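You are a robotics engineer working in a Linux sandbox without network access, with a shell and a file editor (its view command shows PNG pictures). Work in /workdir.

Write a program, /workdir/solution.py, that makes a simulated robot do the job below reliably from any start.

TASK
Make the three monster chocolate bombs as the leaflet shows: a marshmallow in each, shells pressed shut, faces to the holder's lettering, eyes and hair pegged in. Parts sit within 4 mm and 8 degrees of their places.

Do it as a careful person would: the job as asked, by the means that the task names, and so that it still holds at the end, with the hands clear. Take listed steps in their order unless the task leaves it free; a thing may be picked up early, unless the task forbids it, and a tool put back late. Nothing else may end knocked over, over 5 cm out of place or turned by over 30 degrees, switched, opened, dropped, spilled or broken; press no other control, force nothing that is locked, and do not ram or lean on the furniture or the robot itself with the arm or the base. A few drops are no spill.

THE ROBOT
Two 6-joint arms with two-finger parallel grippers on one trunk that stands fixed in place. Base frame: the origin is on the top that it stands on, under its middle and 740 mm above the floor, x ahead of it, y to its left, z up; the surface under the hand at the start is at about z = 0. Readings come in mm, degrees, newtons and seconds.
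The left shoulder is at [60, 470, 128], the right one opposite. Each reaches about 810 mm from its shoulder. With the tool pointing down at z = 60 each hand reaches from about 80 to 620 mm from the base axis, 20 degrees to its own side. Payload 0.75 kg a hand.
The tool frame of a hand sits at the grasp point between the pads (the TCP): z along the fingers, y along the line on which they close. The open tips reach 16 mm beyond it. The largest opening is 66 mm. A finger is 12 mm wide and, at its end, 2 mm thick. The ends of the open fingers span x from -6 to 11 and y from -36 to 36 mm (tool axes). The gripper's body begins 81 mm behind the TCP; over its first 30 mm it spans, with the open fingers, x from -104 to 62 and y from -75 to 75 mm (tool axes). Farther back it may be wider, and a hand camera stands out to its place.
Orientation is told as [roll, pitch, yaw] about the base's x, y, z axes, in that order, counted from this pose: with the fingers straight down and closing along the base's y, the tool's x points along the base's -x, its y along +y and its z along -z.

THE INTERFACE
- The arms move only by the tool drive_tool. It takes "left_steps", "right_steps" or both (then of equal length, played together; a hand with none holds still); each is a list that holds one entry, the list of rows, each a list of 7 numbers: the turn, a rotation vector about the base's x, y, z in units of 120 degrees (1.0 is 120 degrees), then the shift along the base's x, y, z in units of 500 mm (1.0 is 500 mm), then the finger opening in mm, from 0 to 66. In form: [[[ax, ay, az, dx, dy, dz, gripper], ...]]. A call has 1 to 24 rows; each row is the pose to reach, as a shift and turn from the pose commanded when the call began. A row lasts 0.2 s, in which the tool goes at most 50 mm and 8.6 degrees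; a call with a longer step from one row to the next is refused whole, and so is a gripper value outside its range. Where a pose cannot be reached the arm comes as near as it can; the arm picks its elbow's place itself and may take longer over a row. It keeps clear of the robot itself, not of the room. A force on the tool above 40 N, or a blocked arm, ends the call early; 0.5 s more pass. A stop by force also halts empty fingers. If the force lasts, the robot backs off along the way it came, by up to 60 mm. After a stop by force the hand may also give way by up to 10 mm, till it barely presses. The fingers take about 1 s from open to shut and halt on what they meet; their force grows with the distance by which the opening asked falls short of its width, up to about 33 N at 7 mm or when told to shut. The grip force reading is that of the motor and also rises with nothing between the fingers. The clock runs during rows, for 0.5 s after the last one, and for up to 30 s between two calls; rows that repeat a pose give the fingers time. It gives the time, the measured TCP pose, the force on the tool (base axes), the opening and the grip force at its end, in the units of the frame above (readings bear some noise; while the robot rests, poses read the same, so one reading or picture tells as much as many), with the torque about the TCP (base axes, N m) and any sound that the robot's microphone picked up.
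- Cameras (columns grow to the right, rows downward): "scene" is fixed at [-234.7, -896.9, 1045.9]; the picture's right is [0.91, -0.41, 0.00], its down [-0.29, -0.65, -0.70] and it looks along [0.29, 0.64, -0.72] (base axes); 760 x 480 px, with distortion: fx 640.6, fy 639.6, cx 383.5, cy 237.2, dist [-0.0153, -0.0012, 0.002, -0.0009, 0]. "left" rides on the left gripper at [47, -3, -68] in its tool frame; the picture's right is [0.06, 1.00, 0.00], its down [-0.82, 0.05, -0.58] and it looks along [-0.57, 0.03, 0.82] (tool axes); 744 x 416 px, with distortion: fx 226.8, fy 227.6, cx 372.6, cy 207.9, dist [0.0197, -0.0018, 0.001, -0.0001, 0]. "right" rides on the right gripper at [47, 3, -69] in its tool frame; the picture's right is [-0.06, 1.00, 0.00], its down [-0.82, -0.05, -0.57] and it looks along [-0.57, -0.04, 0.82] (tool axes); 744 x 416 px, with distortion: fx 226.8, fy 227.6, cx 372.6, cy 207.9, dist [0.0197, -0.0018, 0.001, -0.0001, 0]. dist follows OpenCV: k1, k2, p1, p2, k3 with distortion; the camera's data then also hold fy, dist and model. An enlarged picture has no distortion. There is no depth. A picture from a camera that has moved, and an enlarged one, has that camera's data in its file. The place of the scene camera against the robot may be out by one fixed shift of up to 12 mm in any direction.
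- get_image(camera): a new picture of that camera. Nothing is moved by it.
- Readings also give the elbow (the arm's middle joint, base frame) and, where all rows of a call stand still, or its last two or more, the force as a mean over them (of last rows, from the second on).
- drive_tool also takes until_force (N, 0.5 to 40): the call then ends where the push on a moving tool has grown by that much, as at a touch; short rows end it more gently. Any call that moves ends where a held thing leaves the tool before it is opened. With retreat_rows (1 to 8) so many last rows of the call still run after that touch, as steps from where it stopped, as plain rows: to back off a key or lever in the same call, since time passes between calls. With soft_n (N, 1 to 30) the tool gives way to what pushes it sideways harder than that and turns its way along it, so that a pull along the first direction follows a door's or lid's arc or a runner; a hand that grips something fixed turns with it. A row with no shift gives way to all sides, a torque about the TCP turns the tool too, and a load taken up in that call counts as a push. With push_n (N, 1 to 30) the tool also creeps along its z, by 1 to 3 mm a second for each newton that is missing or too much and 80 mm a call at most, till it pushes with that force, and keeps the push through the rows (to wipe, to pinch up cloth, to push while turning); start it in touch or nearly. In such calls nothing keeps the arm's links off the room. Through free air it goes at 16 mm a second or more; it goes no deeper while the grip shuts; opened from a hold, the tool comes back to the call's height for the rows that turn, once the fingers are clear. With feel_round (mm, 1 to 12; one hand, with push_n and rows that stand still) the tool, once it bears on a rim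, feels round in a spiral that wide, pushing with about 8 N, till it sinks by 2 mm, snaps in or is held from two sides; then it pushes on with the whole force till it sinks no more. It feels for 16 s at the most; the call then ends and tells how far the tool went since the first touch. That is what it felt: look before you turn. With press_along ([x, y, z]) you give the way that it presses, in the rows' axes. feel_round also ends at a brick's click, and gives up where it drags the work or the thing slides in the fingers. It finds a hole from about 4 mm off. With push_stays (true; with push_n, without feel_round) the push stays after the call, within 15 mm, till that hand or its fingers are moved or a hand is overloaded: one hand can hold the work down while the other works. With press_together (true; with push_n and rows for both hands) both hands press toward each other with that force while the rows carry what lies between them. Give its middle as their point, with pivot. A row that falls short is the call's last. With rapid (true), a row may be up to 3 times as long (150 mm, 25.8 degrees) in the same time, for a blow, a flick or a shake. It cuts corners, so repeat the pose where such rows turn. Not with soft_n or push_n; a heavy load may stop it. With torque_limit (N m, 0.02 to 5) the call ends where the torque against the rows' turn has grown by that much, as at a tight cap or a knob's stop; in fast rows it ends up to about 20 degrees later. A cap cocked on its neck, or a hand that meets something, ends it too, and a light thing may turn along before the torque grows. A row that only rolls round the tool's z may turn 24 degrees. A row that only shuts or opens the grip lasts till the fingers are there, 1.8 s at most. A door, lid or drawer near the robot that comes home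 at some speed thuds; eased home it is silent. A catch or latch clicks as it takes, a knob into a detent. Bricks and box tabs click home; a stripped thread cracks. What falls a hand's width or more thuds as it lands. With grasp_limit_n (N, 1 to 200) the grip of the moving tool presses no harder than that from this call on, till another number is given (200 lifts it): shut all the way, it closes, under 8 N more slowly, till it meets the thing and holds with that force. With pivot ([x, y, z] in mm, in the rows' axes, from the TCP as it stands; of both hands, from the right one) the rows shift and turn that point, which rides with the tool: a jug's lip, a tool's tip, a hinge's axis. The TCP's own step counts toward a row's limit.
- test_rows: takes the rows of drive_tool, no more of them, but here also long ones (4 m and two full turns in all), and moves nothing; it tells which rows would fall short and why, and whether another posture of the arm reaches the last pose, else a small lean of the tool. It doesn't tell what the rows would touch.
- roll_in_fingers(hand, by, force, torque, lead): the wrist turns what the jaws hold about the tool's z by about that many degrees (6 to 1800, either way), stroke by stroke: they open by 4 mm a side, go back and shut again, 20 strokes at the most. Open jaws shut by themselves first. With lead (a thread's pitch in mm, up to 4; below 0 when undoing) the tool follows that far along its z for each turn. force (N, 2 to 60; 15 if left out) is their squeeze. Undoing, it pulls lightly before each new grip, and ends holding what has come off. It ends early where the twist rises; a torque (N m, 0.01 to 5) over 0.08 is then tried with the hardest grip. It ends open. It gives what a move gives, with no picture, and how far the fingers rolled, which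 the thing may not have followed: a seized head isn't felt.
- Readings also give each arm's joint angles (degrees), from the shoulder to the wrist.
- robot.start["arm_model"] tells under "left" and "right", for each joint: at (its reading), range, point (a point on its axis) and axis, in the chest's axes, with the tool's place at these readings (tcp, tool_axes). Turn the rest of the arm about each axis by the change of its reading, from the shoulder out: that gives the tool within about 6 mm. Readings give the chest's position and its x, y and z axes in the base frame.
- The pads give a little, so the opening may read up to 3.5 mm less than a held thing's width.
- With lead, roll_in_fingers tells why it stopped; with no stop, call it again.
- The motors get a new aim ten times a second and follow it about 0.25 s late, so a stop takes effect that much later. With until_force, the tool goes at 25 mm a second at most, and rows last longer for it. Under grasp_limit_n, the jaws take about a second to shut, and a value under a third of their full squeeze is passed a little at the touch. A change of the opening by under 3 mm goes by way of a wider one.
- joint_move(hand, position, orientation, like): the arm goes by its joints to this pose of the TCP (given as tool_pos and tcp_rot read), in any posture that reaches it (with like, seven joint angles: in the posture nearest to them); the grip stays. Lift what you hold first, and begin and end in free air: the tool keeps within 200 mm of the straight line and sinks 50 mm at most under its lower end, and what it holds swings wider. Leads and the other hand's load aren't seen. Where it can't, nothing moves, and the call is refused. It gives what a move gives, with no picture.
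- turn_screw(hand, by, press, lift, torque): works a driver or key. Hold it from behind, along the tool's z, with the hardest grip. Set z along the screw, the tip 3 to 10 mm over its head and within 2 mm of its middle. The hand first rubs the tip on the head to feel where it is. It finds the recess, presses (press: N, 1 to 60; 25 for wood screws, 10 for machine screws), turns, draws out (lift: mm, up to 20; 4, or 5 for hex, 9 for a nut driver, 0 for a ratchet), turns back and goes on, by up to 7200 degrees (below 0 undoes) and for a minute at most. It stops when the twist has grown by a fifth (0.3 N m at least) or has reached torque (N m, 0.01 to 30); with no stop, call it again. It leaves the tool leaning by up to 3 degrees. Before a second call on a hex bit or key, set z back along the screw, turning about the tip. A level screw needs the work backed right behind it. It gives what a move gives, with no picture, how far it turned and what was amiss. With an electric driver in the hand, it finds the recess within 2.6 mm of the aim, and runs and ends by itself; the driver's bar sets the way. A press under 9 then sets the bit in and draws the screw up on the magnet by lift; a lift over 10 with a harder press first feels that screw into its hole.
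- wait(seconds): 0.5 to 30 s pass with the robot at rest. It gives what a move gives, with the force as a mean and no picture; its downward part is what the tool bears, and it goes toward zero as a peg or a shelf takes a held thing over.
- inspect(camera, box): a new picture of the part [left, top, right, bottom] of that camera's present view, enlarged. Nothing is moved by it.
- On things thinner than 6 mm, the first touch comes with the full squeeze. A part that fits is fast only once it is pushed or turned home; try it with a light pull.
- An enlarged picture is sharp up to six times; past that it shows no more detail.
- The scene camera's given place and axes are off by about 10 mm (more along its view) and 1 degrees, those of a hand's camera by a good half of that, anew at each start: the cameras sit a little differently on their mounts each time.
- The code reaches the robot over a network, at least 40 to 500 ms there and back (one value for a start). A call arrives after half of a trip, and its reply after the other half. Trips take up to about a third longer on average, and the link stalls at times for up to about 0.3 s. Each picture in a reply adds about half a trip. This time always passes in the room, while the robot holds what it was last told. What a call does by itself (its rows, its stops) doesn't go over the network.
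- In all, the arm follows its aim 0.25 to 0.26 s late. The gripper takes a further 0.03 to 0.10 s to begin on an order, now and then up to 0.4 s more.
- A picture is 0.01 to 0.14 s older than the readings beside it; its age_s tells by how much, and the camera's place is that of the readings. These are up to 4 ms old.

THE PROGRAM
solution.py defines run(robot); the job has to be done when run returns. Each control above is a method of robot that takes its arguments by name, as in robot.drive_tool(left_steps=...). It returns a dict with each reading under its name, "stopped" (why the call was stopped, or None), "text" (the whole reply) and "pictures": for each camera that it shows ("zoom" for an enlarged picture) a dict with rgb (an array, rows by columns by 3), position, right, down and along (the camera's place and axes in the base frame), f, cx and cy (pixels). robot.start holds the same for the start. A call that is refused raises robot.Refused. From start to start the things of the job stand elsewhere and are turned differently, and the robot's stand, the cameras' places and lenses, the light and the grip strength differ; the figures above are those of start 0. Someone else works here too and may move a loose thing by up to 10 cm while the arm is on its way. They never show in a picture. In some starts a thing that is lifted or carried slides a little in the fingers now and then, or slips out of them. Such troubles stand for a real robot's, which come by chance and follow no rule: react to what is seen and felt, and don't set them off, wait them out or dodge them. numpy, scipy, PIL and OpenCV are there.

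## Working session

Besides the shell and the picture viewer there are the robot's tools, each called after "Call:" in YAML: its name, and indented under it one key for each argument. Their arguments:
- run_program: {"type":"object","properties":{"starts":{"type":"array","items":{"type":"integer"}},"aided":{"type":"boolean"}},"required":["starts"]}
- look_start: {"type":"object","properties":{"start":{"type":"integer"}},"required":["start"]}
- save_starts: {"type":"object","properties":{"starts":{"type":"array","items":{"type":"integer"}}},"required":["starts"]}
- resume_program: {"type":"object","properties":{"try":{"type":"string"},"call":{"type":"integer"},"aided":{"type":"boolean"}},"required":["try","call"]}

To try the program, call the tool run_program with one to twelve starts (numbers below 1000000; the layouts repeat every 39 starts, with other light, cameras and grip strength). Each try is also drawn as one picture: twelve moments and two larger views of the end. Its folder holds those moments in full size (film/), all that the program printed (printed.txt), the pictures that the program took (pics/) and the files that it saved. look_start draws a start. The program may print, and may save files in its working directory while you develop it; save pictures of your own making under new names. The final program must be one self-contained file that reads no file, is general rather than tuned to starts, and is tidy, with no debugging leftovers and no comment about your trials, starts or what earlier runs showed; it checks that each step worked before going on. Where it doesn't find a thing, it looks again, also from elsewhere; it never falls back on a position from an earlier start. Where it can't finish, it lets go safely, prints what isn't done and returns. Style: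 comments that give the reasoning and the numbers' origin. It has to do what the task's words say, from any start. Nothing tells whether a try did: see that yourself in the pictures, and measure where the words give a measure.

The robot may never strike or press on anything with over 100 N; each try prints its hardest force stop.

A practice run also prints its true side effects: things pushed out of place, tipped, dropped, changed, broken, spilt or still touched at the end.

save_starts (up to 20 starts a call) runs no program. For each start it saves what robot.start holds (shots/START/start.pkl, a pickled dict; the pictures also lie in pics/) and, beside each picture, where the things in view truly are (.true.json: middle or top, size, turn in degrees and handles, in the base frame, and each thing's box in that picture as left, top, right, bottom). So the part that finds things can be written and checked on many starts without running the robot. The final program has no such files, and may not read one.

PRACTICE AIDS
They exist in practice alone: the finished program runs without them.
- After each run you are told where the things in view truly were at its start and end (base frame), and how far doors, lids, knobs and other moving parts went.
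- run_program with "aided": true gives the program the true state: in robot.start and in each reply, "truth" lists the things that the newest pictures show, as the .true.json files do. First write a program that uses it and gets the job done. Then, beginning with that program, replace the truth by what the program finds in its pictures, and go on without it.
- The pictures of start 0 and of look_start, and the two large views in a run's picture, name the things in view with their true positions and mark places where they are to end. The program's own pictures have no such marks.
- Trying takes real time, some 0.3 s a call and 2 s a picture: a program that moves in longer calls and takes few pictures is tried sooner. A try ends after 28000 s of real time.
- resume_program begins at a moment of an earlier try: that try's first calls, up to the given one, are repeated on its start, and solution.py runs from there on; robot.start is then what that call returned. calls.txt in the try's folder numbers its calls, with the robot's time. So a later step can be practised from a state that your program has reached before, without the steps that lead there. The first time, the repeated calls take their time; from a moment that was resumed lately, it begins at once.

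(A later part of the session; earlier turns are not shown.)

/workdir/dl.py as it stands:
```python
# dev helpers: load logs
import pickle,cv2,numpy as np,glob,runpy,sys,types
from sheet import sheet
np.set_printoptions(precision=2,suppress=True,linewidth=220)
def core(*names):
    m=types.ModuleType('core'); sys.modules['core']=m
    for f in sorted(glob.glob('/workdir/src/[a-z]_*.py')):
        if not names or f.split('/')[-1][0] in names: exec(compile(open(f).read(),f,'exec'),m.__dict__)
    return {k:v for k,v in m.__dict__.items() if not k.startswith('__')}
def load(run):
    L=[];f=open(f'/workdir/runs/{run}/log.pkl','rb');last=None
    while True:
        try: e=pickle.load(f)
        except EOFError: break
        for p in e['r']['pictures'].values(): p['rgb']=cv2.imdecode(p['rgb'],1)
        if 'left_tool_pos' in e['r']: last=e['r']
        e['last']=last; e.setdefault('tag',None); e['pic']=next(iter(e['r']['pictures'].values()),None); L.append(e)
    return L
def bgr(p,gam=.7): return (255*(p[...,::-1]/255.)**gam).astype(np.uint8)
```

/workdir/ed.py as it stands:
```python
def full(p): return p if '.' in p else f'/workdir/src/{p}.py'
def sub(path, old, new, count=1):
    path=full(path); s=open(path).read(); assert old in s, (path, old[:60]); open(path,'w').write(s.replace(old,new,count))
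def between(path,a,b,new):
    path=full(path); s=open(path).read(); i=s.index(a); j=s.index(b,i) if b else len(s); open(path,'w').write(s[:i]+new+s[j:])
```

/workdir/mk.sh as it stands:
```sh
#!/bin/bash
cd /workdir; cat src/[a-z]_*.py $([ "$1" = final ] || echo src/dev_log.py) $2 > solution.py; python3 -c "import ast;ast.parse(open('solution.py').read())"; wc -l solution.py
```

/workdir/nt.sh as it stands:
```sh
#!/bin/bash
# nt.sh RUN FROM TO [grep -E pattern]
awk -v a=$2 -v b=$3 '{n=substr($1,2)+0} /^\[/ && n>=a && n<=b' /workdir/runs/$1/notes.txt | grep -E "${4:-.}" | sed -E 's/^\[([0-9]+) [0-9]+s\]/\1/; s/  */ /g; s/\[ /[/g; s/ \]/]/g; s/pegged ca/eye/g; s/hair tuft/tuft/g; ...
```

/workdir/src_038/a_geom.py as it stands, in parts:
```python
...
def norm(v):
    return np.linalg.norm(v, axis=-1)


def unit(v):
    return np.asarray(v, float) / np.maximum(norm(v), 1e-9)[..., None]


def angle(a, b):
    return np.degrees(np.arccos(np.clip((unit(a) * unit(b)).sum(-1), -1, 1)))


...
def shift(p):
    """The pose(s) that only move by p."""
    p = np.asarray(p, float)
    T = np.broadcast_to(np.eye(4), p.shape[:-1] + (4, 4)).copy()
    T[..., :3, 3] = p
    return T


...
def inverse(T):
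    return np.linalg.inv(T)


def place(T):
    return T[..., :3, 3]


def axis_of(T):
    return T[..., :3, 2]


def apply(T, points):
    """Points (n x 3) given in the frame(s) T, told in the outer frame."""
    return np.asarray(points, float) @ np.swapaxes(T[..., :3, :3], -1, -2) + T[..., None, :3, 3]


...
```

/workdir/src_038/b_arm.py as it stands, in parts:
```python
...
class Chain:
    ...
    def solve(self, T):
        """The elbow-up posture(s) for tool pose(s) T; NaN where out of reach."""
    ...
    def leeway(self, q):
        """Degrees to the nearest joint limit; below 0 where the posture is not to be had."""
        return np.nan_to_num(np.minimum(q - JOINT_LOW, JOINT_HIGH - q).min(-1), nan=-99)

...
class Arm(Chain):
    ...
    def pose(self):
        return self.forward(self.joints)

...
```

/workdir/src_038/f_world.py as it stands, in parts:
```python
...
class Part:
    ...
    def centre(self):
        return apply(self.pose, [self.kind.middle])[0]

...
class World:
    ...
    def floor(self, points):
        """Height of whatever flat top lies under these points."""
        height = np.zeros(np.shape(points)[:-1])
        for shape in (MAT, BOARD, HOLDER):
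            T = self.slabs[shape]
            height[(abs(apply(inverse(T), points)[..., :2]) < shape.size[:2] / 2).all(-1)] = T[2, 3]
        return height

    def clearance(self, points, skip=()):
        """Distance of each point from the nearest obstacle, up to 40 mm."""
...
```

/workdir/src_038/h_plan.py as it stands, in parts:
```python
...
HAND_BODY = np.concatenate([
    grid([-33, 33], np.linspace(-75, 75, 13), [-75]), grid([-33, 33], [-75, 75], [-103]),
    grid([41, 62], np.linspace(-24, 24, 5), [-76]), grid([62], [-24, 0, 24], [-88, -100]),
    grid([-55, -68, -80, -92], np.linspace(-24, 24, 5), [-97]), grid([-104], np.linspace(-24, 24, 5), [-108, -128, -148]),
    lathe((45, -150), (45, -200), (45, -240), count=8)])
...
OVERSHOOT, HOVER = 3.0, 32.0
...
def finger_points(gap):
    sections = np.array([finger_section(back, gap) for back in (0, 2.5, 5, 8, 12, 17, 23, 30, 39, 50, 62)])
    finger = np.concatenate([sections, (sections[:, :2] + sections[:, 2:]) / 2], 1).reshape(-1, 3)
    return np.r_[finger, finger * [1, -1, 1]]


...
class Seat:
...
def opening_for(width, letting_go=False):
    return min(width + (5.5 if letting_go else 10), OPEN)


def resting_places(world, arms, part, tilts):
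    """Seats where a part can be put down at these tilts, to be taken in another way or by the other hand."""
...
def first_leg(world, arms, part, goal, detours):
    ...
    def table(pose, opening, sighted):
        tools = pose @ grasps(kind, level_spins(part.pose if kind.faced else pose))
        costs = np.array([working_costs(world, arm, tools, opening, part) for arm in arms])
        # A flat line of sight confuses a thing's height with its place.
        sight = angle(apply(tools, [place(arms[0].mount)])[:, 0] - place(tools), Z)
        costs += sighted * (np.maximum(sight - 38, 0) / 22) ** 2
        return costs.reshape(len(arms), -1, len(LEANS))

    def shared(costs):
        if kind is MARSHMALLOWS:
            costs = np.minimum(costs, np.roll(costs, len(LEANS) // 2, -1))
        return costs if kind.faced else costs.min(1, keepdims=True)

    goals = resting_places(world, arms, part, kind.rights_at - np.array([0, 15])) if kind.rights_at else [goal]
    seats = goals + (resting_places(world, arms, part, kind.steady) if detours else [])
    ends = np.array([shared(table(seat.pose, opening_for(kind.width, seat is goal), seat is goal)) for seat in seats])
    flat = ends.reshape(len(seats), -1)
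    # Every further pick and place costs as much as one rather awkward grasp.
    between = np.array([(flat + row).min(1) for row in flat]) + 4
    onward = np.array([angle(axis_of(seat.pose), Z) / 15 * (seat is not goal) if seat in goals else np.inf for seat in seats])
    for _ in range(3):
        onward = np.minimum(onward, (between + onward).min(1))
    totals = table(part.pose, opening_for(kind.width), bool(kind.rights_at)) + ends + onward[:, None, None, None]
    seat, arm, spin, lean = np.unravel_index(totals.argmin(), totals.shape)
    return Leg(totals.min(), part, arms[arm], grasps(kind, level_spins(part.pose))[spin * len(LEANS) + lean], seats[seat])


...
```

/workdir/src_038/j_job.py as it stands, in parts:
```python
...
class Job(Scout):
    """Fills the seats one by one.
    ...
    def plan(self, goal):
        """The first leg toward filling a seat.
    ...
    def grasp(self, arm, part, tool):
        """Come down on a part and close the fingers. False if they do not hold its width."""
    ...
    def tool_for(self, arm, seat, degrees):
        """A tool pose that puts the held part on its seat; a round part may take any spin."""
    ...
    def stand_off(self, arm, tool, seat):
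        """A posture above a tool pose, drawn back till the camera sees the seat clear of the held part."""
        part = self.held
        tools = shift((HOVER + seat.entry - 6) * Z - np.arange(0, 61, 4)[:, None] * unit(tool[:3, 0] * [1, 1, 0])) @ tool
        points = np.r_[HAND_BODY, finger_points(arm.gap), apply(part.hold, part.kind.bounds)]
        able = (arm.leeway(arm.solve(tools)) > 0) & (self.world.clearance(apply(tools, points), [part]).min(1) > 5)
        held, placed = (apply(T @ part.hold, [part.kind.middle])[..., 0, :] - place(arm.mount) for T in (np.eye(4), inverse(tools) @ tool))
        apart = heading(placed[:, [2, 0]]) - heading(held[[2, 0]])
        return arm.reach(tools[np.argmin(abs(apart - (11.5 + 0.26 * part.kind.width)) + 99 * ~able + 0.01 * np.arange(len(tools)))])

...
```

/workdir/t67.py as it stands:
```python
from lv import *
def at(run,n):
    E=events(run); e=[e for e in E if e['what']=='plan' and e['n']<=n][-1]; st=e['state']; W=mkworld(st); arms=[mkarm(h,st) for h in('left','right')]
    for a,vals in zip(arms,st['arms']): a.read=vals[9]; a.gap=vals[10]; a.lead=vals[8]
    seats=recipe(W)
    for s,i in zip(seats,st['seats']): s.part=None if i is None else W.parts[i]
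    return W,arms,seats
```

```bash
cd /workdir && W=220 ./nt.sh 038_start95 672 730 | grep -v truth | head -50
```

```text
673 descend 3 miss [0.2 0.8 0.7] rot 0.1 F [1 0 1]
677 follow tuft 0.8 ok moved [-3.6 -1.3 -0.5 -0.1 0 -1.2] [417.5 -330.8 18.8] tilt 89.9@-91 yaw -108
677 PLAN tuft [417 -342 19] tilt 90 cost 12.2 right lean 52 to goal [336.8 -62.5 68.5] tilt 0.7@43 yaw -161 2.8s
680 follow tuft 0.7 ok moved [0.1 1.2 -0.9 -0.2 -0 0.9] [417.5 -329.6 17.9] tilt 89.8@-90 yaw -90
683 descend 3 miss [0.7 -0.2 -0.2] rot 0.8 F [-1 0 3]
684 grip 13.5
685 TROUBLE a place is out of the right arm's reach
685 DO put_back
686 grip 13.5
692 descend 4 miss [-0.4 0.8 -0.7] rot 0.6 F [-4 1 1]
696 id dark [417 -341 20] 1 tuft/52:0.61 tuft/88:0.52 tuft/180:0.36
698 id dark [417 -341 20] 2 tuft/90:0.66 tuft/53:0.36 tuft/180:0.25
698 -> tuft [417.7 -342.8 19.8] tilt 89.9@-90 yaw -1
698 PLAN tuft [418 -343 20] tilt 90 cost 12.8 right lean 52 to goal [336.8 -62.5 68.5] tilt 0.7@43 yaw -161 2.6s
700 follow tuft 0.69 ok moved [-0.3 1.1 -1.8 -0.2 -0 1.5] [417.4 -330.5 18] tilt 89.8@-89 yaw -1
703 descend 3 miss [-0.6 0 -0.4] rot 0.7 F [-1 -1 1]
704 grip 13.5
708 hold tuft 0.66 ok gap 13.5 moved [-0 0.1 -0 -0.1 0.1 -0] [338.2 -65.2 105.4] tilt 1.2@62 yaw -178
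708 base pF 0.82 ok moved [0.5 0.5 -0.4 -0.3 0.7 2.5] [324.7 -66.4 48.9] tilt 0.8@23 yaw -159
711 descend 3 miss [-0.4 0.4 -0.6] rot 0.3 F [8 8 -0]
718 bear 6 miss [-0.7 0.6 0.4] gap 13.5 0>2.3/0 0>-0.5/-0 0>1.0/-0 0>-0.4/0 3>-0.9/2 6>-0.3/7 0>0.2/2 
722 covered tuft True
722 DO find_slab
729 slab 0.81 moved [0.1 -0.3 0 -0 -0 -0]
729 DO straighten
729 DO recheck
```

```bash
cd /workdir && for r in "038_start96 425 445" "038_start96 520 560" "038_start104 520 550"; do echo == $r; W=200 ./nt.sh $r | head -40; done
```

```text
== 038_start96 425 445
425 truth gB[290 92 38] t0 y-13; mm[289 93 45] t0 y-56; eye[286 102 78] t0 y-32; eye[286 83 78] t0 y7; gF[290 92 60] t0 y-91;
425 covered eye True
425 PLAN eye [236 -154 21] tilt 0 cost 0 right lean 0 to goal [284.2 -0.6 70.6] tilt 0.4@66 yaw -180 4.7s
428 truth eye[239 -155 21] t0 y-117;
428 follow eye 0.95 ok moved [0.5 -0.3 -1 0.3 0.2 -0] [236.2 -154.1 11.5] tilt 0.4@-59 yaw 22
431 descend 3 miss [0.7 0.6 0.2] rot 0.2 F [1 -0 3]
432 grip 14.5
436 truth mm[291 9 45] t0 y30; eye[295 17 119] t14 y11; oB[291 9 38] t0 y11;
436 hold eye 0.53 BAD gap 14.5 moved [0 0 0 0 0 0] [292.1 18.2 109.7] tilt 0.4@105 yaw 149
436 TROUBLE the eye is not in the fingers as it was
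436 DO put_back
437 grip 14.5
443 descend 3 miss [0.6 -0.3 -0.2] rot 0.3 F [1 1 6]
== 038_start96 520 560
526 descend 7 miss [-0.2 0.4 2.1] rot 0.1 F [2 4 3]
530 bear 6 miss [-0.2 0.3 -8] gap 13.8 0>4.0/3 3>3.9/5 6>3.9/9 0>0.3/2 
530 DO lifts_bomb
532 truth mm[291 10 45] t0 y30; oB[291 9 38] t0 y10; eye[289 -1 100] t5 y6;
532 hang oF 0.76 ok moved [-0.8 -0 0 0.1 0.6 -0.4] [286.9 10.9 48.8] tilt 1.3@-25 yaw 179
532 hang oF 0.47 BAD moved [0 -3.1 -2.6 -1 -2.9 1.6] [287.5 6.8 58.7] tilt 2.4@169 yaw -179
533 TROUBLE the eye does not go in
533 DO put_back
534 grip 13.8
540 descend 4 miss [0.4 -0.1 0.1] rot 0.8 F [2 1 6] 0>-0.0/6
542 DO settle_doubt
542 DO recheck
545 truth mm[291 10 45] t0 y30; oB[291 9 38] t0 y10;
545 base oF 0.81 ok moved [-0.1 0 -2.4 0.3 -0 -0.2] [287.5 10.9 48.4] tilt 0.3@-96 yaw 180
545 covered eye False
545 upright eye False
545 covered eye False
545 upright eye False
545 covered tuft False
545 upright tuft False
548 truth eye[372 -371 21] t0 y-55;
548 id white [370 -370 21] 1 eye/77:0.89 eye/0:0.86 eye/121:0.80
550 truth eye[372 -371 21] t0 y-55;
550 id white [370 -370 21] 2 eye/0:0.84 eye/117:0.48 eye/59:0.34
550 -> eye [368.9 -369.6 21.1] tilt 0.3@77 yaw 2
550 PLAN eye [441 -365 21] tilt 0 cost 0.3 right lean 7 to goal [283.2 1.4 68.7] tilt 0.3@-96 yaw 180 5.5s
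553 truth eye[444 -367 21] t0 y159;
553 follow eye 0.96 ok moved [0.2 -0.5 -0.8 0.2 -0.2 -0] [441.7 -365.2 12.2] tilt 0.3@-144 yaw -3
556 descend 3 miss [0.1 -0.5 -1] rot 0.3 F [1 -1 2]
557 grip 13.4
560 truth mm[291 10 45] t0 y30; eye[296 -24 114] t2 y-151; oB[291 9 38] t0 y10;
560 hold eye 0.9 ok gap 13.4 moved [0.2 0.4 -0.1 0.5 1.7 -0] [292 -23 104.3] tilt 1.7@-40 yaw 48
560 base oF 0.83 ok moved [-0.2 -0.2 -2.5 0.2 0.4 -0] [287.4 10.7 48.3] tilt 0.5@-22 yaw 180
== 038_start104 520 550
523 truth gB[291 92 38] t0 y75; mm[291 91 45] t0 y-34; eye[286 83 78] t0 y-24; tuft[304 91 81] t0 y-3; eye[287 101 78] t0 y-161;
523 covered tuft True
523 PLAN tuft [102 -199 11] tilt 0 cost 0.2 right lean 0 to goal [299.8 5.3 70.5] tilt 1.2@62 yaw 179 1.7s
526 truth tuft[109 -199 12] t0 y80;
526 follow tuft 0.55 ok moved [1.3 -0.5 -0.3 -0 0 -0] [103.6 -199.2 -0.4] tilt 0.0@63 yaw -1
529 descend 3 miss [0.6 -0.6 0.6] rot 0.2 F [0 1 2]
530 grip 13.4
533 truth eye[286 -3 78] t0 y16; oB[290 6 38] t0 y-132; eye[286 16 78] t0 y158; mm[291 9 45] t0 y44; tuft[314 7 123] t1 y57;
533 hold tuft 0.42 BAD gap 13.4 moved [0 0 0 0 0 0] [310.2 4.8 112] tilt 1.0@49 yaw -31
533 TROUBLE the tuft is not in the fingers as it was
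533 DO put_back
534 grip 13.4
539 descend 3 miss [1 0.7 -0.2] rot 0.2 F [0 0 2]
543 truth tuft[107 -199 12] t0 y87;
543 id dark [104 -199 9] 1 tuft/0:0.68 tuft/88:0.64 tuft/73:0.61
545 truth tuft[107 -199 12] t0 y87;
545 id dark [104 -199 9] 2 tuft/0:0.63 tuft/180:0.47 tuft/90:0.26
545 -> tuft [102.1 -198.7 12.1] tilt 0.1@27 yaw 2
545 PLAN tuft [102 -199 12] tilt 0 cost 0.2 right lean 0 to goal [299.8 5.3 70.5] tilt 1.2@62 yaw 179 1.6s
548 truth tuft[107 -199 12] t0 y87;
548 follow tuft 0.74 ok moved [-0.4 -0.3 -1.4 -0 0 -0] [101.7 -199 -0.5] tilt 0.0@89 yaw 2
```

```bash
cd /workdir && W=200 ./nt.sh 038_start96 443 526 | cut -c1-170 | head -70
```

```text
443 descend 3 miss [0.6 -0.3 -0.2] rot 0.3 F [1 1 6]
447 truth eye[235 -156 18] t52 y-103;
447 id white [236 -154 21] 1 eye/54:0.94 eye/89:0.73 eye/119:0.60
447 -> eye [233.8 -154.6 18] tilt 53.8@-147 yaw -142
447 PLAN eye [370 -370 21] tilt 0 cost 0 right lean 0 to goal [284.2 -0.6 70.6] tilt 0.4@66 yaw -180 4.4s
449 truth eye[372 -372 21] t0 y-55;
449 follow eye 0.97 ok moved [0.6 -0 -0.6 -0.1 0.4 -0] [370.1 -370.1 12.2] tilt 0.4@8 yaw 2
452 descend 3 miss [0.6 0.7 -0.2] rot 0.4 F [1 -0 1]
453 grip 13.8
456 truth mm[291 9 45] t0 y30; oB[291 9 38] t0 y11; eye[298 14 117] t0 y0;
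456 hold eye 0.9 ok gap 13.8 moved [-0.6 -0.2 -0.1 -2 0.4 -0.1] [294.3 14.8 107.9] tilt 2.3@81 yaw 58
456 base oF 0.78 ok moved [-0.7 1.8 -1.7 1.1 -0.2 -0.4] [287.7 10.6 49.1] tilt 1.1@-99 yaw 180
460 descend 4 miss [0.3 -0.6 1] rot 0.7 F [2 5 -0]
463 bear 6 miss [-0.3 -1.3 -7.8] gap 13.8 0>2.9/2 3>3.9/6 0>0.1/3 
463 DO lifts_bomb
465 truth mm[291 9 45] t0 y30; oB[291 9 38] t0 y11; eye[287 0 98] t3 y0;
465 hang oF 0.77 ok moved [-0.2 -0.2 0 -0.8 1.2 0.3] [287.5 10.4 49.1] tilt 1.0@-18 yaw -180
465 hang oF 0.48 BAD moved [0.1 -3.1 -2.5 -1.5 -2.3 1.8] [287.6 6.9 58.5] tilt 2.5@171 yaw -178
468 truth mm[291 9 45] t0 y30; oB[291 9 38] t0 y11; eye[295 15 118] t4 y0;
468 hold eye 0.93 ok gap 13.8 moved [-0.2 -0.2 -0.1 -0.9 0.7 -0.1] [291 16.3 109.3] tilt 0.9@-65 yaw 57
468 base oF 0.76 ok moved [0.2 -0.1 -1.3 1.1 -0.1 0.2] [287.8 10.5 49.5] tilt 1.1@-97 yaw -180
470 descend 2 miss [0.3 0.6 -1.2] rot 0.6 F [0 -2 -1]
474 bear 6 miss [-0.9 -0.7 -8] gap 13.8 0>0.9/0 0>3.3/4 3>3.9/7 0>0.7/-1 
474 DO lifts_bomb
476 truth mm[291 9 45] t0 y30; oB[291 9 38] t0 y11; eye[289 2 102] t6 y2;
476 hang oF 0.77 ok moved [-0.5 -0.2 0.9 -0.2 0.3 0.5] [287.4 10.3 50.4] tilt 0.9@-81 yaw -179
476 hang oF 0.2 BAD moved [-3.5 -3.2 -0.4 -1.4 2.2 -2.8] [284.6 8.8 64.1] tilt 2.0@8 yaw 177
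479 truth mm[291 9 45] t0 y30; oB[291 9 38] t0 y11; eye[296 13 120] t6 y2;
479 hold eye 0.97 ok gap 13.8 moved [-0.1 -0.1 -0 -0.3 0.3 -0.1] [292 14.5 111] tilt 1.6@-102 yaw 59
479 base oF 0.71 ok moved [-0.2 0.1 -1.8 0.6 0.4 0] [287.6 10.6 49] tilt 0.7@-54 yaw -180
482 descend 3 miss [-0.1 -0 -2.6] rot 0.9 F [0 -2 0]
486 bear 6 miss [-0 -1.5 -7.9] gap 13.8 0>0.5/1 0>2.9/5 3>3.8/9 0>0.1/3 
486 DO lifts_bomb
488 truth mm[291 9 45] t0 y30; oB[291 9 38] t0 y11; eye[287 1 96] t5 y0;
488 hang oF 0.74 ok moved [-0.4 -0.2 0.2 -0.4 0.7 0.1] [287.2 10.4 49.2] tilt 1.2@-10 yaw -180
488 hang oF 0.53 ok moved [-0.5 -3.9 -1.9 -1.1 -2.2 1.2] [287.3 7.3 56.8] tilt 1.8@164 yaw -179
491 truth mm[291 9 45] t0 y30; oB[291 9 38] t0 y11; eye[296 13 118] t5 y0;
491 hold eye 0.96 ok gap 13.8 moved [-0.1 -0 -0 -0 0.2 -0] [292.2 14.5 109.1] tilt 1.1@-71 yaw 57
491 base oF 0.73 ok moved [0.1 0.1 -1.8 0.7 0.5 -0] [287.8 10.8 49] tilt 0.9@-58 yaw -180
495 descend 4 miss [0.2 -0.2 1.1] rot 0.5 F [3 5 2]
498 bear 6 miss [-0.5 -0.7 -8.2] gap 13.8 0>3.2/3 3>4.0/7 0>0.1/1 
498 DO lifts_bomb
500 truth mm[291 9 45] t0 y30; oB[291 9 38] t0 y11; eye[289 3 99] t5 y4;
500 hang oF 0.75 ok moved [-0.5 0.1 -0 -0.4 0.6 -0] [287.3 10.8 49] tilt 1.1@-17 yaw -180
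500 hang oF 0.4 BAD moved [0.2 -4.8 -0.7 -1.7 -2.4 4.1] [287.8 6.1 60.9] tilt 2.1@154 yaw -176
503 truth mm[291 9 45] t0 y30; oB[291 9 38] t0 y11; eye[296 14 117] t5 y4;
503 hold eye 0.95 ok gap 13.8 moved [-0 -0.1 -0 -0.3 0.2 -0] [292 15.8 107.3] tilt 1.0@-64 yaw 60
503 base oF 0.71 ok moved [-0 0.1 -2.1 0.7 0.5 -0.3] [287.7 10.8 48.6] tilt 0.8@-52 yaw 180
510 descend 7 miss [-0.4 -0.6 -0.3] rot 0.3 F [2 3 0]
514 bear 6 miss [-0.5 -1.3 -8.3] gap 13.8 0>2.0/3 0>4.0/6 3>3.9/7 0>0.2/3 
514 DO lifts_bomb
516 truth mm[291 10 45] t0 y30; oB[291 9 38] t0 y10; eye[287 2 100] t6 y3;
516 hang oF 0.73 ok moved [-0.5 0.2 0.3 -0.5 0.7 -0.2] [287.2 11.1 49] tilt 1.2@-7 yaw 180
516 hang oF 0.44 BAD moved [-0.1 -4.4 -1.3 -2.1 -2.4 4.2] [287.4 6.3 60.8] tilt 2.4@144 yaw -176
519 truth mm[291 10 45] t0 y30; oB[291 9 38] t0 y10; eye[294 14 117] t5 y3;
519 hold eye 0.93 ok gap 13.8 moved [-0 -0 -0 -0.2 0.1 -0.1] [290.1 15.9 107.7] tilt 0.9@-62 yaw 60
519 base oF 0.7 ok moved [-0.1 0.1 -2 0.5 0.6 -0.2] [287.7 10.9 48.8] tilt 0.7@-41 yaw 180
526 descend 7 miss [-0.2 0.4 2.1] rot 0.1 F [2 4 3]
```

```bash
cd /workdir && python3 lv.py 038_start104 526 533 548 551 555 && W=200 ./nt.sh 038_start104 548 570 | head -20
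```

```text
548 truth tuft[107 -199 12] t0 y87;
548 follow tuft 0.74 ok moved [-0.4 -0.3 -1.4 -0 0 -0] [101.7 -199 -0.5] tilt 0.0@89 yaw 2
552 descend 4 miss [-0.1 -0.2 0.6] rot 0.2 F [-0 1 1]
553 grip 13.4
557 truth eye[286 -3 78] t0 y16; oB[290 6 38] t0 y-132; eye[286 16 78] t0 y158; mm[291 9 45] t0 y44; tuft[320 6 121] t1 y-125;
557 hold tuft 0.66 ok gap 13.4 moved [-1.4 0.4 -0.8 -1.2 -0.4 0.1] [312.4 3.7 108.7] tilt 2.7@81 yaw 150
557 base oF 0.69 ok moved [-0.4 -0.7 -1.9 -0.1 -0.3 0.1] [286 4.5 49.3] tilt 0.3@171 yaw 179
563 descend 6 miss [-1.1 -0.3 0.7] rot 0.6 F [2 4 -1]
569 bear 6 miss [-0.2 -0.1 -6] gap 13.4 0>1.2/2 0>3.9/5 3>3.7/1 6>3.9/5 9>3.7/9 0>0.3/4 
569 DO lifts_bomb
```

View /workdir/v/s1.png

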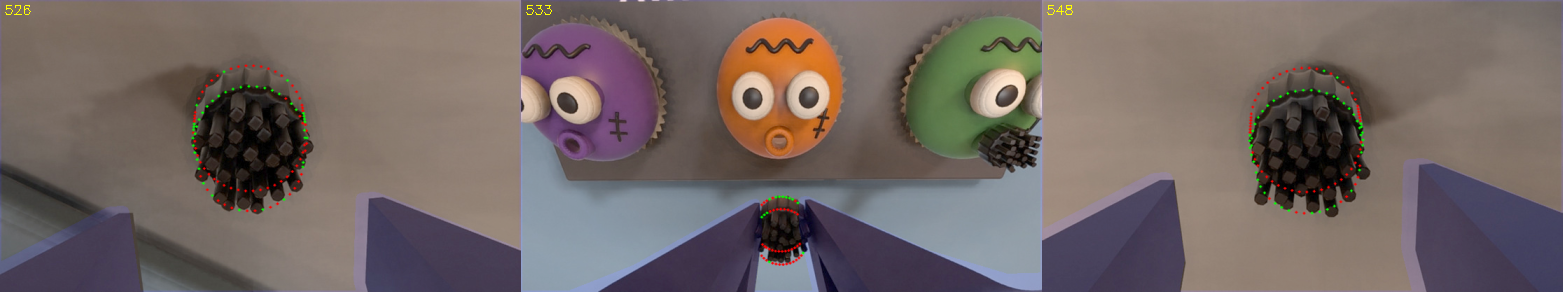

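```bash
cd /workdir && python3 lv.py 038_start96 456 465 468 479 491 519 && cp v/s1.png v/s2.png
```

```text
(no output)
```

View /workdir/v/s2.png

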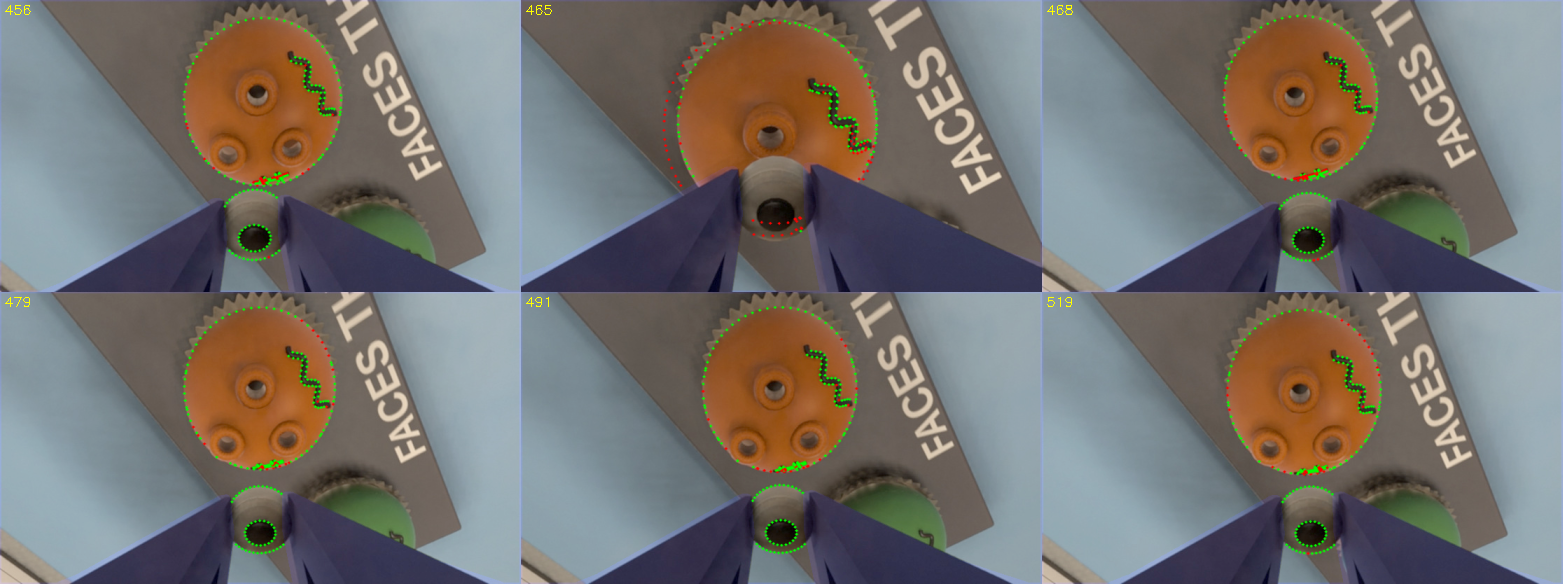

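```bash
cd /workdir && cat > t86.py <<'E'
from t67 import *
W,arms,seats=at('038_start95',677)
job=Job.__new__(Job); job.world,job.arms,job.seats=W,arms,seats
goal=[s for s in seats if not s.part][0]
leg=job.plan(goal); print(leg.cost,leg.arm.hand,leg.seat is goal)
part=leg.part; part.hold=inverse(leg.grasp); job.held=part; arm=leg.arm
arm.read=arm.solve(shift(32*Z)@part.pose@leg.grasp)-arm.zero_error; arm.gap=13.5
print('pick q',arm.solve(part.pose@leg.grasp), arm.joints)
tool=job.tool_for(arm,goal,100); print(arm.solve(tool),arm.solve(shift(32*Z)@tool))
tools = shift((HOVER + goal.entry - 6) * Z - np.arange(0, 61, 4)[:, None] * unit(tool[:3, 0] * [1, 1, 0])) @ tool
points = np.r_[HAND_BODY, finger_points(arm.gap), apply(part.hold, part.kind.bounds)]
print(arm.leeway(arm.solve(tools)), W.clearance(apply(tools, points), [part]).min(1))
E
python3 t86.py
```

```text
12.235302961208244 right True
pick q [  -7.01   22.26  118.94   60.16   64.97 -135.86] [  -6.99   17.6   118.09   58.11   67.78 -130.68]
[ 44.25  53.17  40.08  28.91 113.1   51.83] [ 44.23  53.26  33.79  30.39 118.5   55.22]
[  1.12  -0.18  -1.69  -3.59  -9.11 -99.   -99.   -99.   -99.   -99.   -99.   -99.   -99.   -99.   -99.   -99.  ] [15.22 15.98 17.2  19.02 21.36 24.09 26.61 27.26 23.78 20.29 16.81 13.33  9.85  6.37  2.88 -0.6 ]
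```

```bash
cd /workdir && cat > e5.py <<'E'
from ed import *
sub('j_job', """        able = (arm.leeway(arm.solve(tools)) > 0) & (self.world.clearance(apply(tools, points), [part]).min(1) > 5)
""", """        costs = 99 * (self.world.clearance(apply(tools, points), [part]).min(1) < 5) + 99 * np.maximum(-arm.leeway(arm.solve(tools)), 0)
""")
sub('j_job', "(11.5 + 0.26 * part.kind.width)) + 99 * ~able + 0.01", "(11.5 + 0.26 * part.kind.width)) + costs + 0.01")
sub('h_plan', """    goals = resting_places(world, arms, part, kind.rights_at - np.array([0, 15])) if kind.rights_at else [goal]
    seats = goals + (resting_places(world, arms, part, kind.steady) if detours else [])
""", """    def changes(seat):
        telling = 0 if kind.faced else 2
        return norm(place(seat.pose) - place(part.pose)) > 12 or angle(seat.pose[:3, telling], part.pose[:3, telling]) > 20

    goals = resting_places(world, arms, part, kind.rights_at - np.array([0, 15])) if kind.rights_at else [goal]
    seats = goals + list(filter(changes, resting_places(world, arms, part, kind.steady) if detours else []))
""")
E
python3 e5.py; cat > t87.py <<'E'
from t67 import *
for n in (610,628,644,660,677):
    W,arms,seats=at('038_start95',n)
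    job=Job.__new__(Job); job.world,job.arms,job.seats=W,arms,seats
    goal=[s for s in seats if not s.part][0]
    leg=job.plan(goal); print(n,leg.cost,leg.arm.hand,leg.seat is goal,place(leg.seat.pose),axis_of(leg.seat.pose))
E
./mk.sh; python3 t87.py
```

```text
2348 solution.py
610 18.864370507692314 right False [ 421.11 -329.5    19.35] [-0. -1.  0.]
628 15.725937783867723 right False [ 413.12 -332.81   19.35] [ 0.71 -0.71  0.  ]
644 15.97269869335046 right False [ 413.12 -332.81   19.35] [ 0.71 -0.71  0.  ]
660 15.622034352461771 right False [ 413.12 -332.81   19.35] [ 0.71 -0.71  0.  ]
677 12.235302961208244 right True [336.83 -62.53  68.5 ] [0.01 0.01 1.  ]
```

```bash
cd /workdir && cat > e6.py <<'E'
from ed import *
sub('h_plan', """    totals = table(part.pose, opening_for(kind.width), bool(kind.rights_at)) + ends + onward[:, None, None, None]
""", """    # A part that seems sunk into its ground is only mismeasured; that must not rule out a low grasp.
    sunk = np.clip(world.floor(part.centre[None])[0] - part.bottom, 0, 2.5)
    totals = table(shift(sunk * Z) @ part.pose, opening_for(kind.width), bool(kind.rights_at)) + ends + onward[:, None, None, None]
""")
E
python3 e6.py; ./mk.sh; python3 t87.py; sed -n 1,174p src/d_shapes.py
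```

```text
2350 solution.py
610 18.864370507692314 right False [ 421.11 -329.5    19.35] [-0. -1.  0.]
628 11.309154431793889 right True [336.83 -62.53  68.5 ] [0.01 0.01 1.  ]
644 11.385030455632013 right True [336.83 -62.53  68.5 ] [0.01 0.01 1.  ]
660 11.383347366002846 right True [336.83 -62.53  68.5 ] [0.01 0.01 1.  ]
677 11.35683362901267 right True [336.83 -62.53  68.5 ] [0.01 0.01 1.  ]

# ---------------------------------------------------------------- the things, as measured from pictures

MAT_TOP = 12.0
SHELL = 27.5
CASE_PITCH = 85.0
# The leaflet's order, from the left as one reads the holder's lettering.
COLOURS = ('green', 'orange', 'purple')


def box(length, width, low, high):
    return grid([-length / 2, length / 2], [-width / 2, width / 2], [low, high])


def lathe(*profile, count=48, centre=(0, 0)):
    """Points of a round piece from its (radius, height) profile."""
    return np.concatenate([ring(radius, height, count, centre) for radius, height in profile])


def circle(radius, height, centre=(0, 0)):
    """A closed line round a disc that faces up."""
    points = ring(radius, height, 48, centre)[::-1]
    return np.r_[points, points[:1]]


def rectangle(length, width, height):
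    return np.array([[x * length / 2, y * width / 2, height] for x, y in ((1, 1), (1, -1), (-1, -1), (-1, 1), (1, 1))])


def slab(length, width, height, channel, spacing, marks=()):
    """A flat box, matched by its top. An edge with a side wall in view is the less sure one."""
    half = np.array([length, width]) / 2

    def trust(points, eye):
        on_edge = abs(points[:, :2]) > half - 0.01
        wall_shows = (on_edge & (np.sign(points[:, :2]) * eye[:2] > half)).any(1)
        return np.where(wall_shows, 0.15, 1.0)
    shape = Shape([box(length, width, 0, 0)], channel, spacing, marks, trust=trust)
    shape.size = np.array([length, width, height])
    return shape


# Holder: origin on top of its plate, x along the cases, the lettering on the -y side.
CASES = np.array([k * CASE_PITCH * X for k in (-1, 0, 1)])
HOLDER = slab(259.5, 99.3, 12, WARM, 7)
LETTERING = box(156, 19, 0, 0) - 41.5 * Y
BOARD_HOLES = grid([-48.2, 0, 48.2], [-42, 0, 42], [0])
BOARD = slab(137, 125.5, 13, WARM, 7, [(circle(2.5, 0, hole), DARK, 1.0, Z) for hole in BOARD_HOLES])
MAT = slab(327.3, 777.5, MAT_TOP, BLUE, 20)
# The leaflet is an A3 sheet that leans back; its origin is the middle of its lower edge.
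LEAFLET_LEAN = turn(Y, -61) @ shift([148.5, 0, 0])
LEAFLET = slab(297, 420, 6, LIGHT, 12)

# Parts: z runs along the axis as in the finished bomb. The origin is the foot, for a face its equator.
PEG_LENGTH = 8.0
PEG = lathe((1.2, 0), (2.5, 2), (2.5, 8), count=16)
EYE = Shape([lathe((7.1, 8), (7.45, 8.5), (7.45, 15), (5.5, 17)), PEG], ANY, 1.0,
            [(circle(3.5, 17.1), DARK, 1.0, Z)])


def side_on(eye):
    """0 for a tuft seen from above, where its glossy cup mirrors the ground; 1 from 45 degrees on."""
    return np.clip((angle(eye, Z) - 25) / 20, 0, 1)


def tuft_outline(points, eye):
    """The hair is ragged, and the cup's lower edge shows only from the side."""
    return np.select([points[:, 2] > 15.5, points[:, 2] < 14], [0.4, 0.1 + 0.9 * side_on(eye)], 1.0)


def tuft_rim(points, eye):
    """From above, the cup's dark rim shows on the side where no hair hides it."""
    return (points[:, :2] @ eye[:2] > 0) * (1 - side_on(eye))


TUFT = Shape([lathe((7.35, 8), (7.35, 15.3)), lathe((5.9, 15.3), (6.4, 22.6)), PEG], DARK, 1.0,
             [(circle(7.1, 15.3), DARK, tuft_rim, Z)], tuft_outline)
MARSHMALLOW = Shape([lathe((9.2, 0), (10.5, 1.4), (10.9, 7), (10.9, 13), (10.5, 18.6), (9.2, 20))], ANY, 1.3)

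BOWL_HEIGHT = 23.0
LIP = 5.0
# Where the pegs go, from a face's origin with x toward its mouth: two eyes and the hair.
SOCKETS = np.array([[4.3, 9.5, 28.4], [4.3, -9.5, 28.4], [-13.2, 0, 28.4]])


def on_dome(x, y):
    """The middle of a line of icing on a face, given as seen from above."""
    return np.c_[x, y, np.sqrt((SHELL + 0.8) ** 2 - x**2 - y**2)]


def stroke(line, half_width, weight):
    """The two edges of a dark line on a face, as marks."""
    side = half_width * unit(np.cross(np.gradient(line, axis=0), line))
    return [(edge, DARK, weight, None) for edge in (line - side, (line + side)[::-1])]


MOUTH = on_dome(18.76 - 1.5 * np.cos(np.linspace(0, 5 * np.pi, 41)), np.linspace(11, -11, 41))
SCAR = on_dome(np.linspace(-13.9, -1.9, 9), np.linspace(-15.5, -18.5, 9))
STITCHES = [on_dome(np.linspace(x, x - 1.25, 4), np.linspace(y, y - 4.5, 4)) for x, y in ((-9.6, -14.45), (-4.55, -15.6))]


def dome(sign, height):
    return lathe(*[(np.sqrt(SHELL**2 - h**2), sign * h) for h in height * np.sin(np.radians(np.arange(0, 91, 7.5)))], count=72)


def bowl_shape(colour):
    return Shape([dome(-1, BOWL_HEIGHT) + BOWL_HEIGHT * Z], TINTS[colour], 2.5,
                 [(circle(24.5, BOWL_HEIGHT), DARK, 0.5, Z)])


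def face_shape(colour):
    bosses = [lathe((5.6, 20), (5.6, z), count=24, centre=(x, y)) for x, y, z in SOCKETS]
    icing = stroke(MOUTH, 0.9, 1.0) + stroke(SCAR, 0.7, 0.6) + [mark for line in STITCHES for mark in stroke(line, 0.65, 0.15)]
    return Shape([dome(1, SHELL), *bosses], TINTS[colour], 2.5, icing)


def hollow_shape(colour):
    """A face seen from below: the lip that fits into the bottom shell rings its dark hollow."""
    return Shape([dome(1, SHELL), lathe((22.4, 0), (22.4, -5.5))], TINTS[colour], 2.5, [(circle(20.6, -5.5)[::-1], DARK, 1.0, -Z)])


DOMES = {colour: Shape([dome(1, SHELL)], TINTS[colour], 2.5) for colour in COLOURS}


def solid(radius, low, high, centre=(0, 0), hollow=0.0, rounding=0.0):
    """An upright cylinder, tube or ball for the clearance checks."""
    inner = hollow or -radius
    return np.array([*centre, (low + high) / 2, (radius + inner) / 2, (radius - inner) / 2, (high - low) / 2, rounding])


class Kind:
    """What the program knows of one sort of part.

    family is what it looks like from afar; rests are the tilts at which it can lie, steady those
    at which it may be put down. grip gives the height at which the fingers cross its axis when
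    they come from above it, at 45, 90 and 135 degrees, and from its foot; force is the squeeze.
    usual is the share of its edges that agree in a sound match.
    """

    def __init__(self, name, family, shape, width, solids, rests, grip, force):
        self.name, self.family, self.shape, self.width, self.solids = name, family, shape, width, solids
        self.rests, self.grip, self.force = rests, grip, force
        self.stands_for, self.rights_at = self, None
        self.faced = name.endswith('face shell')
        self.pegged, self.slim = shape in (EYE, TUFT), family not in COLOURS
        self.steady = [tilt for tilt in rests if tilt in ((90,) if self.pegged else (0, 90, 180))]
        self.usual = 0.7 if shape is TUFT else 0.78 if self.faced else 0.85
        self.foot, self.top = min(s[2] - s[5] for s in solids), shape.points[:, 2].max()
        self.middle = (self.foot + self.top) / 2 * Z
        self.bounds = lathe((width / 2 + 2, self.foot - 1), (width / 2 + 2, self.top + 1), count=12)

    def overturned(self, shape, rests, grip, rights_at):
        """The kind that stands for this one while it lies upside down; let go at the tilt rights_at, it falls upright."""
        kind = Kind(self.name + ', upside down,', self.family, shape, self.width, self.solids, rests, grip, self.force)
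        kind.stands_for, kind.rights_at, kind.usual = self, rights_at, 0.85 if self.faced else 0.95
        return kind


EYES = Kind('eye', 'white', EYE, 15, [solid(7.5, 8, 18), solid(2.5, 0, 8)],
            (0, 52, 90, 123, 180), (11.7, 13.5, 11.5, 10, 12), 30)
TUFTS = Kind('hair tuft', 'dark', TUFT, 15, [solid(7.5, 8, 23), solid(2.5, 0, 8)],
             (0, 52, 90, 180), (11.7, 13.5, 12.5, 12, 13), 30)
MARSHMALLOWS = Kind('marshmallow', 'white', MARSHMALLOW, 22, [solid(11, 0, 20)], (0, 90), (14, 14, 10, 6, 6), 10)
BOWLS = {colour: Kind(colour + ' bottom shell', colour, bowl_shape(colour), 55,
                      [solid(SHELL, 12, BOWL_HEIGHT, hollow=24), solid(24, 0, 12, hollow=18), solid(18, 0, 6)],
                      (0, 20, 35), (21, 24, 20, 20, 20), 12) for colour in COLOURS}
FACES = {colour: Kind(colour + ' face shell', colour, face_shape(colour), 55,
                      [solid(0, 0, 0, rounding=SHELL), solid(24, -LIP, 0)] + [solid(5.7, 20, z, (x, y)) for x, y, z in SOCKETS],
                      (0,), (0.8, 3, 4, 4, 4), 12) for colour in COLOURS}
KINDS = [*BOWLS.values(), MARSHMALLOWS, *FACES.values(), EYES, TUFTS]
# A shell that has fallen may lie upside down. A face's weight acts about 14 mm above its rim, so
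# it rights itself from up to 63 degrees; a bottom shell rolls upright from more than 90.
OVERTURNED = ([FACES[colour].overturned(hollow_shape(colour), (143, 180), (2,) * 5, 57) for colour in COLOURS]
              + [BOWLS[colour].overturned(bowl_shape(colour), (180,), (15, 15, 15, 15, 18), 75) for colour in COLOURS])
```

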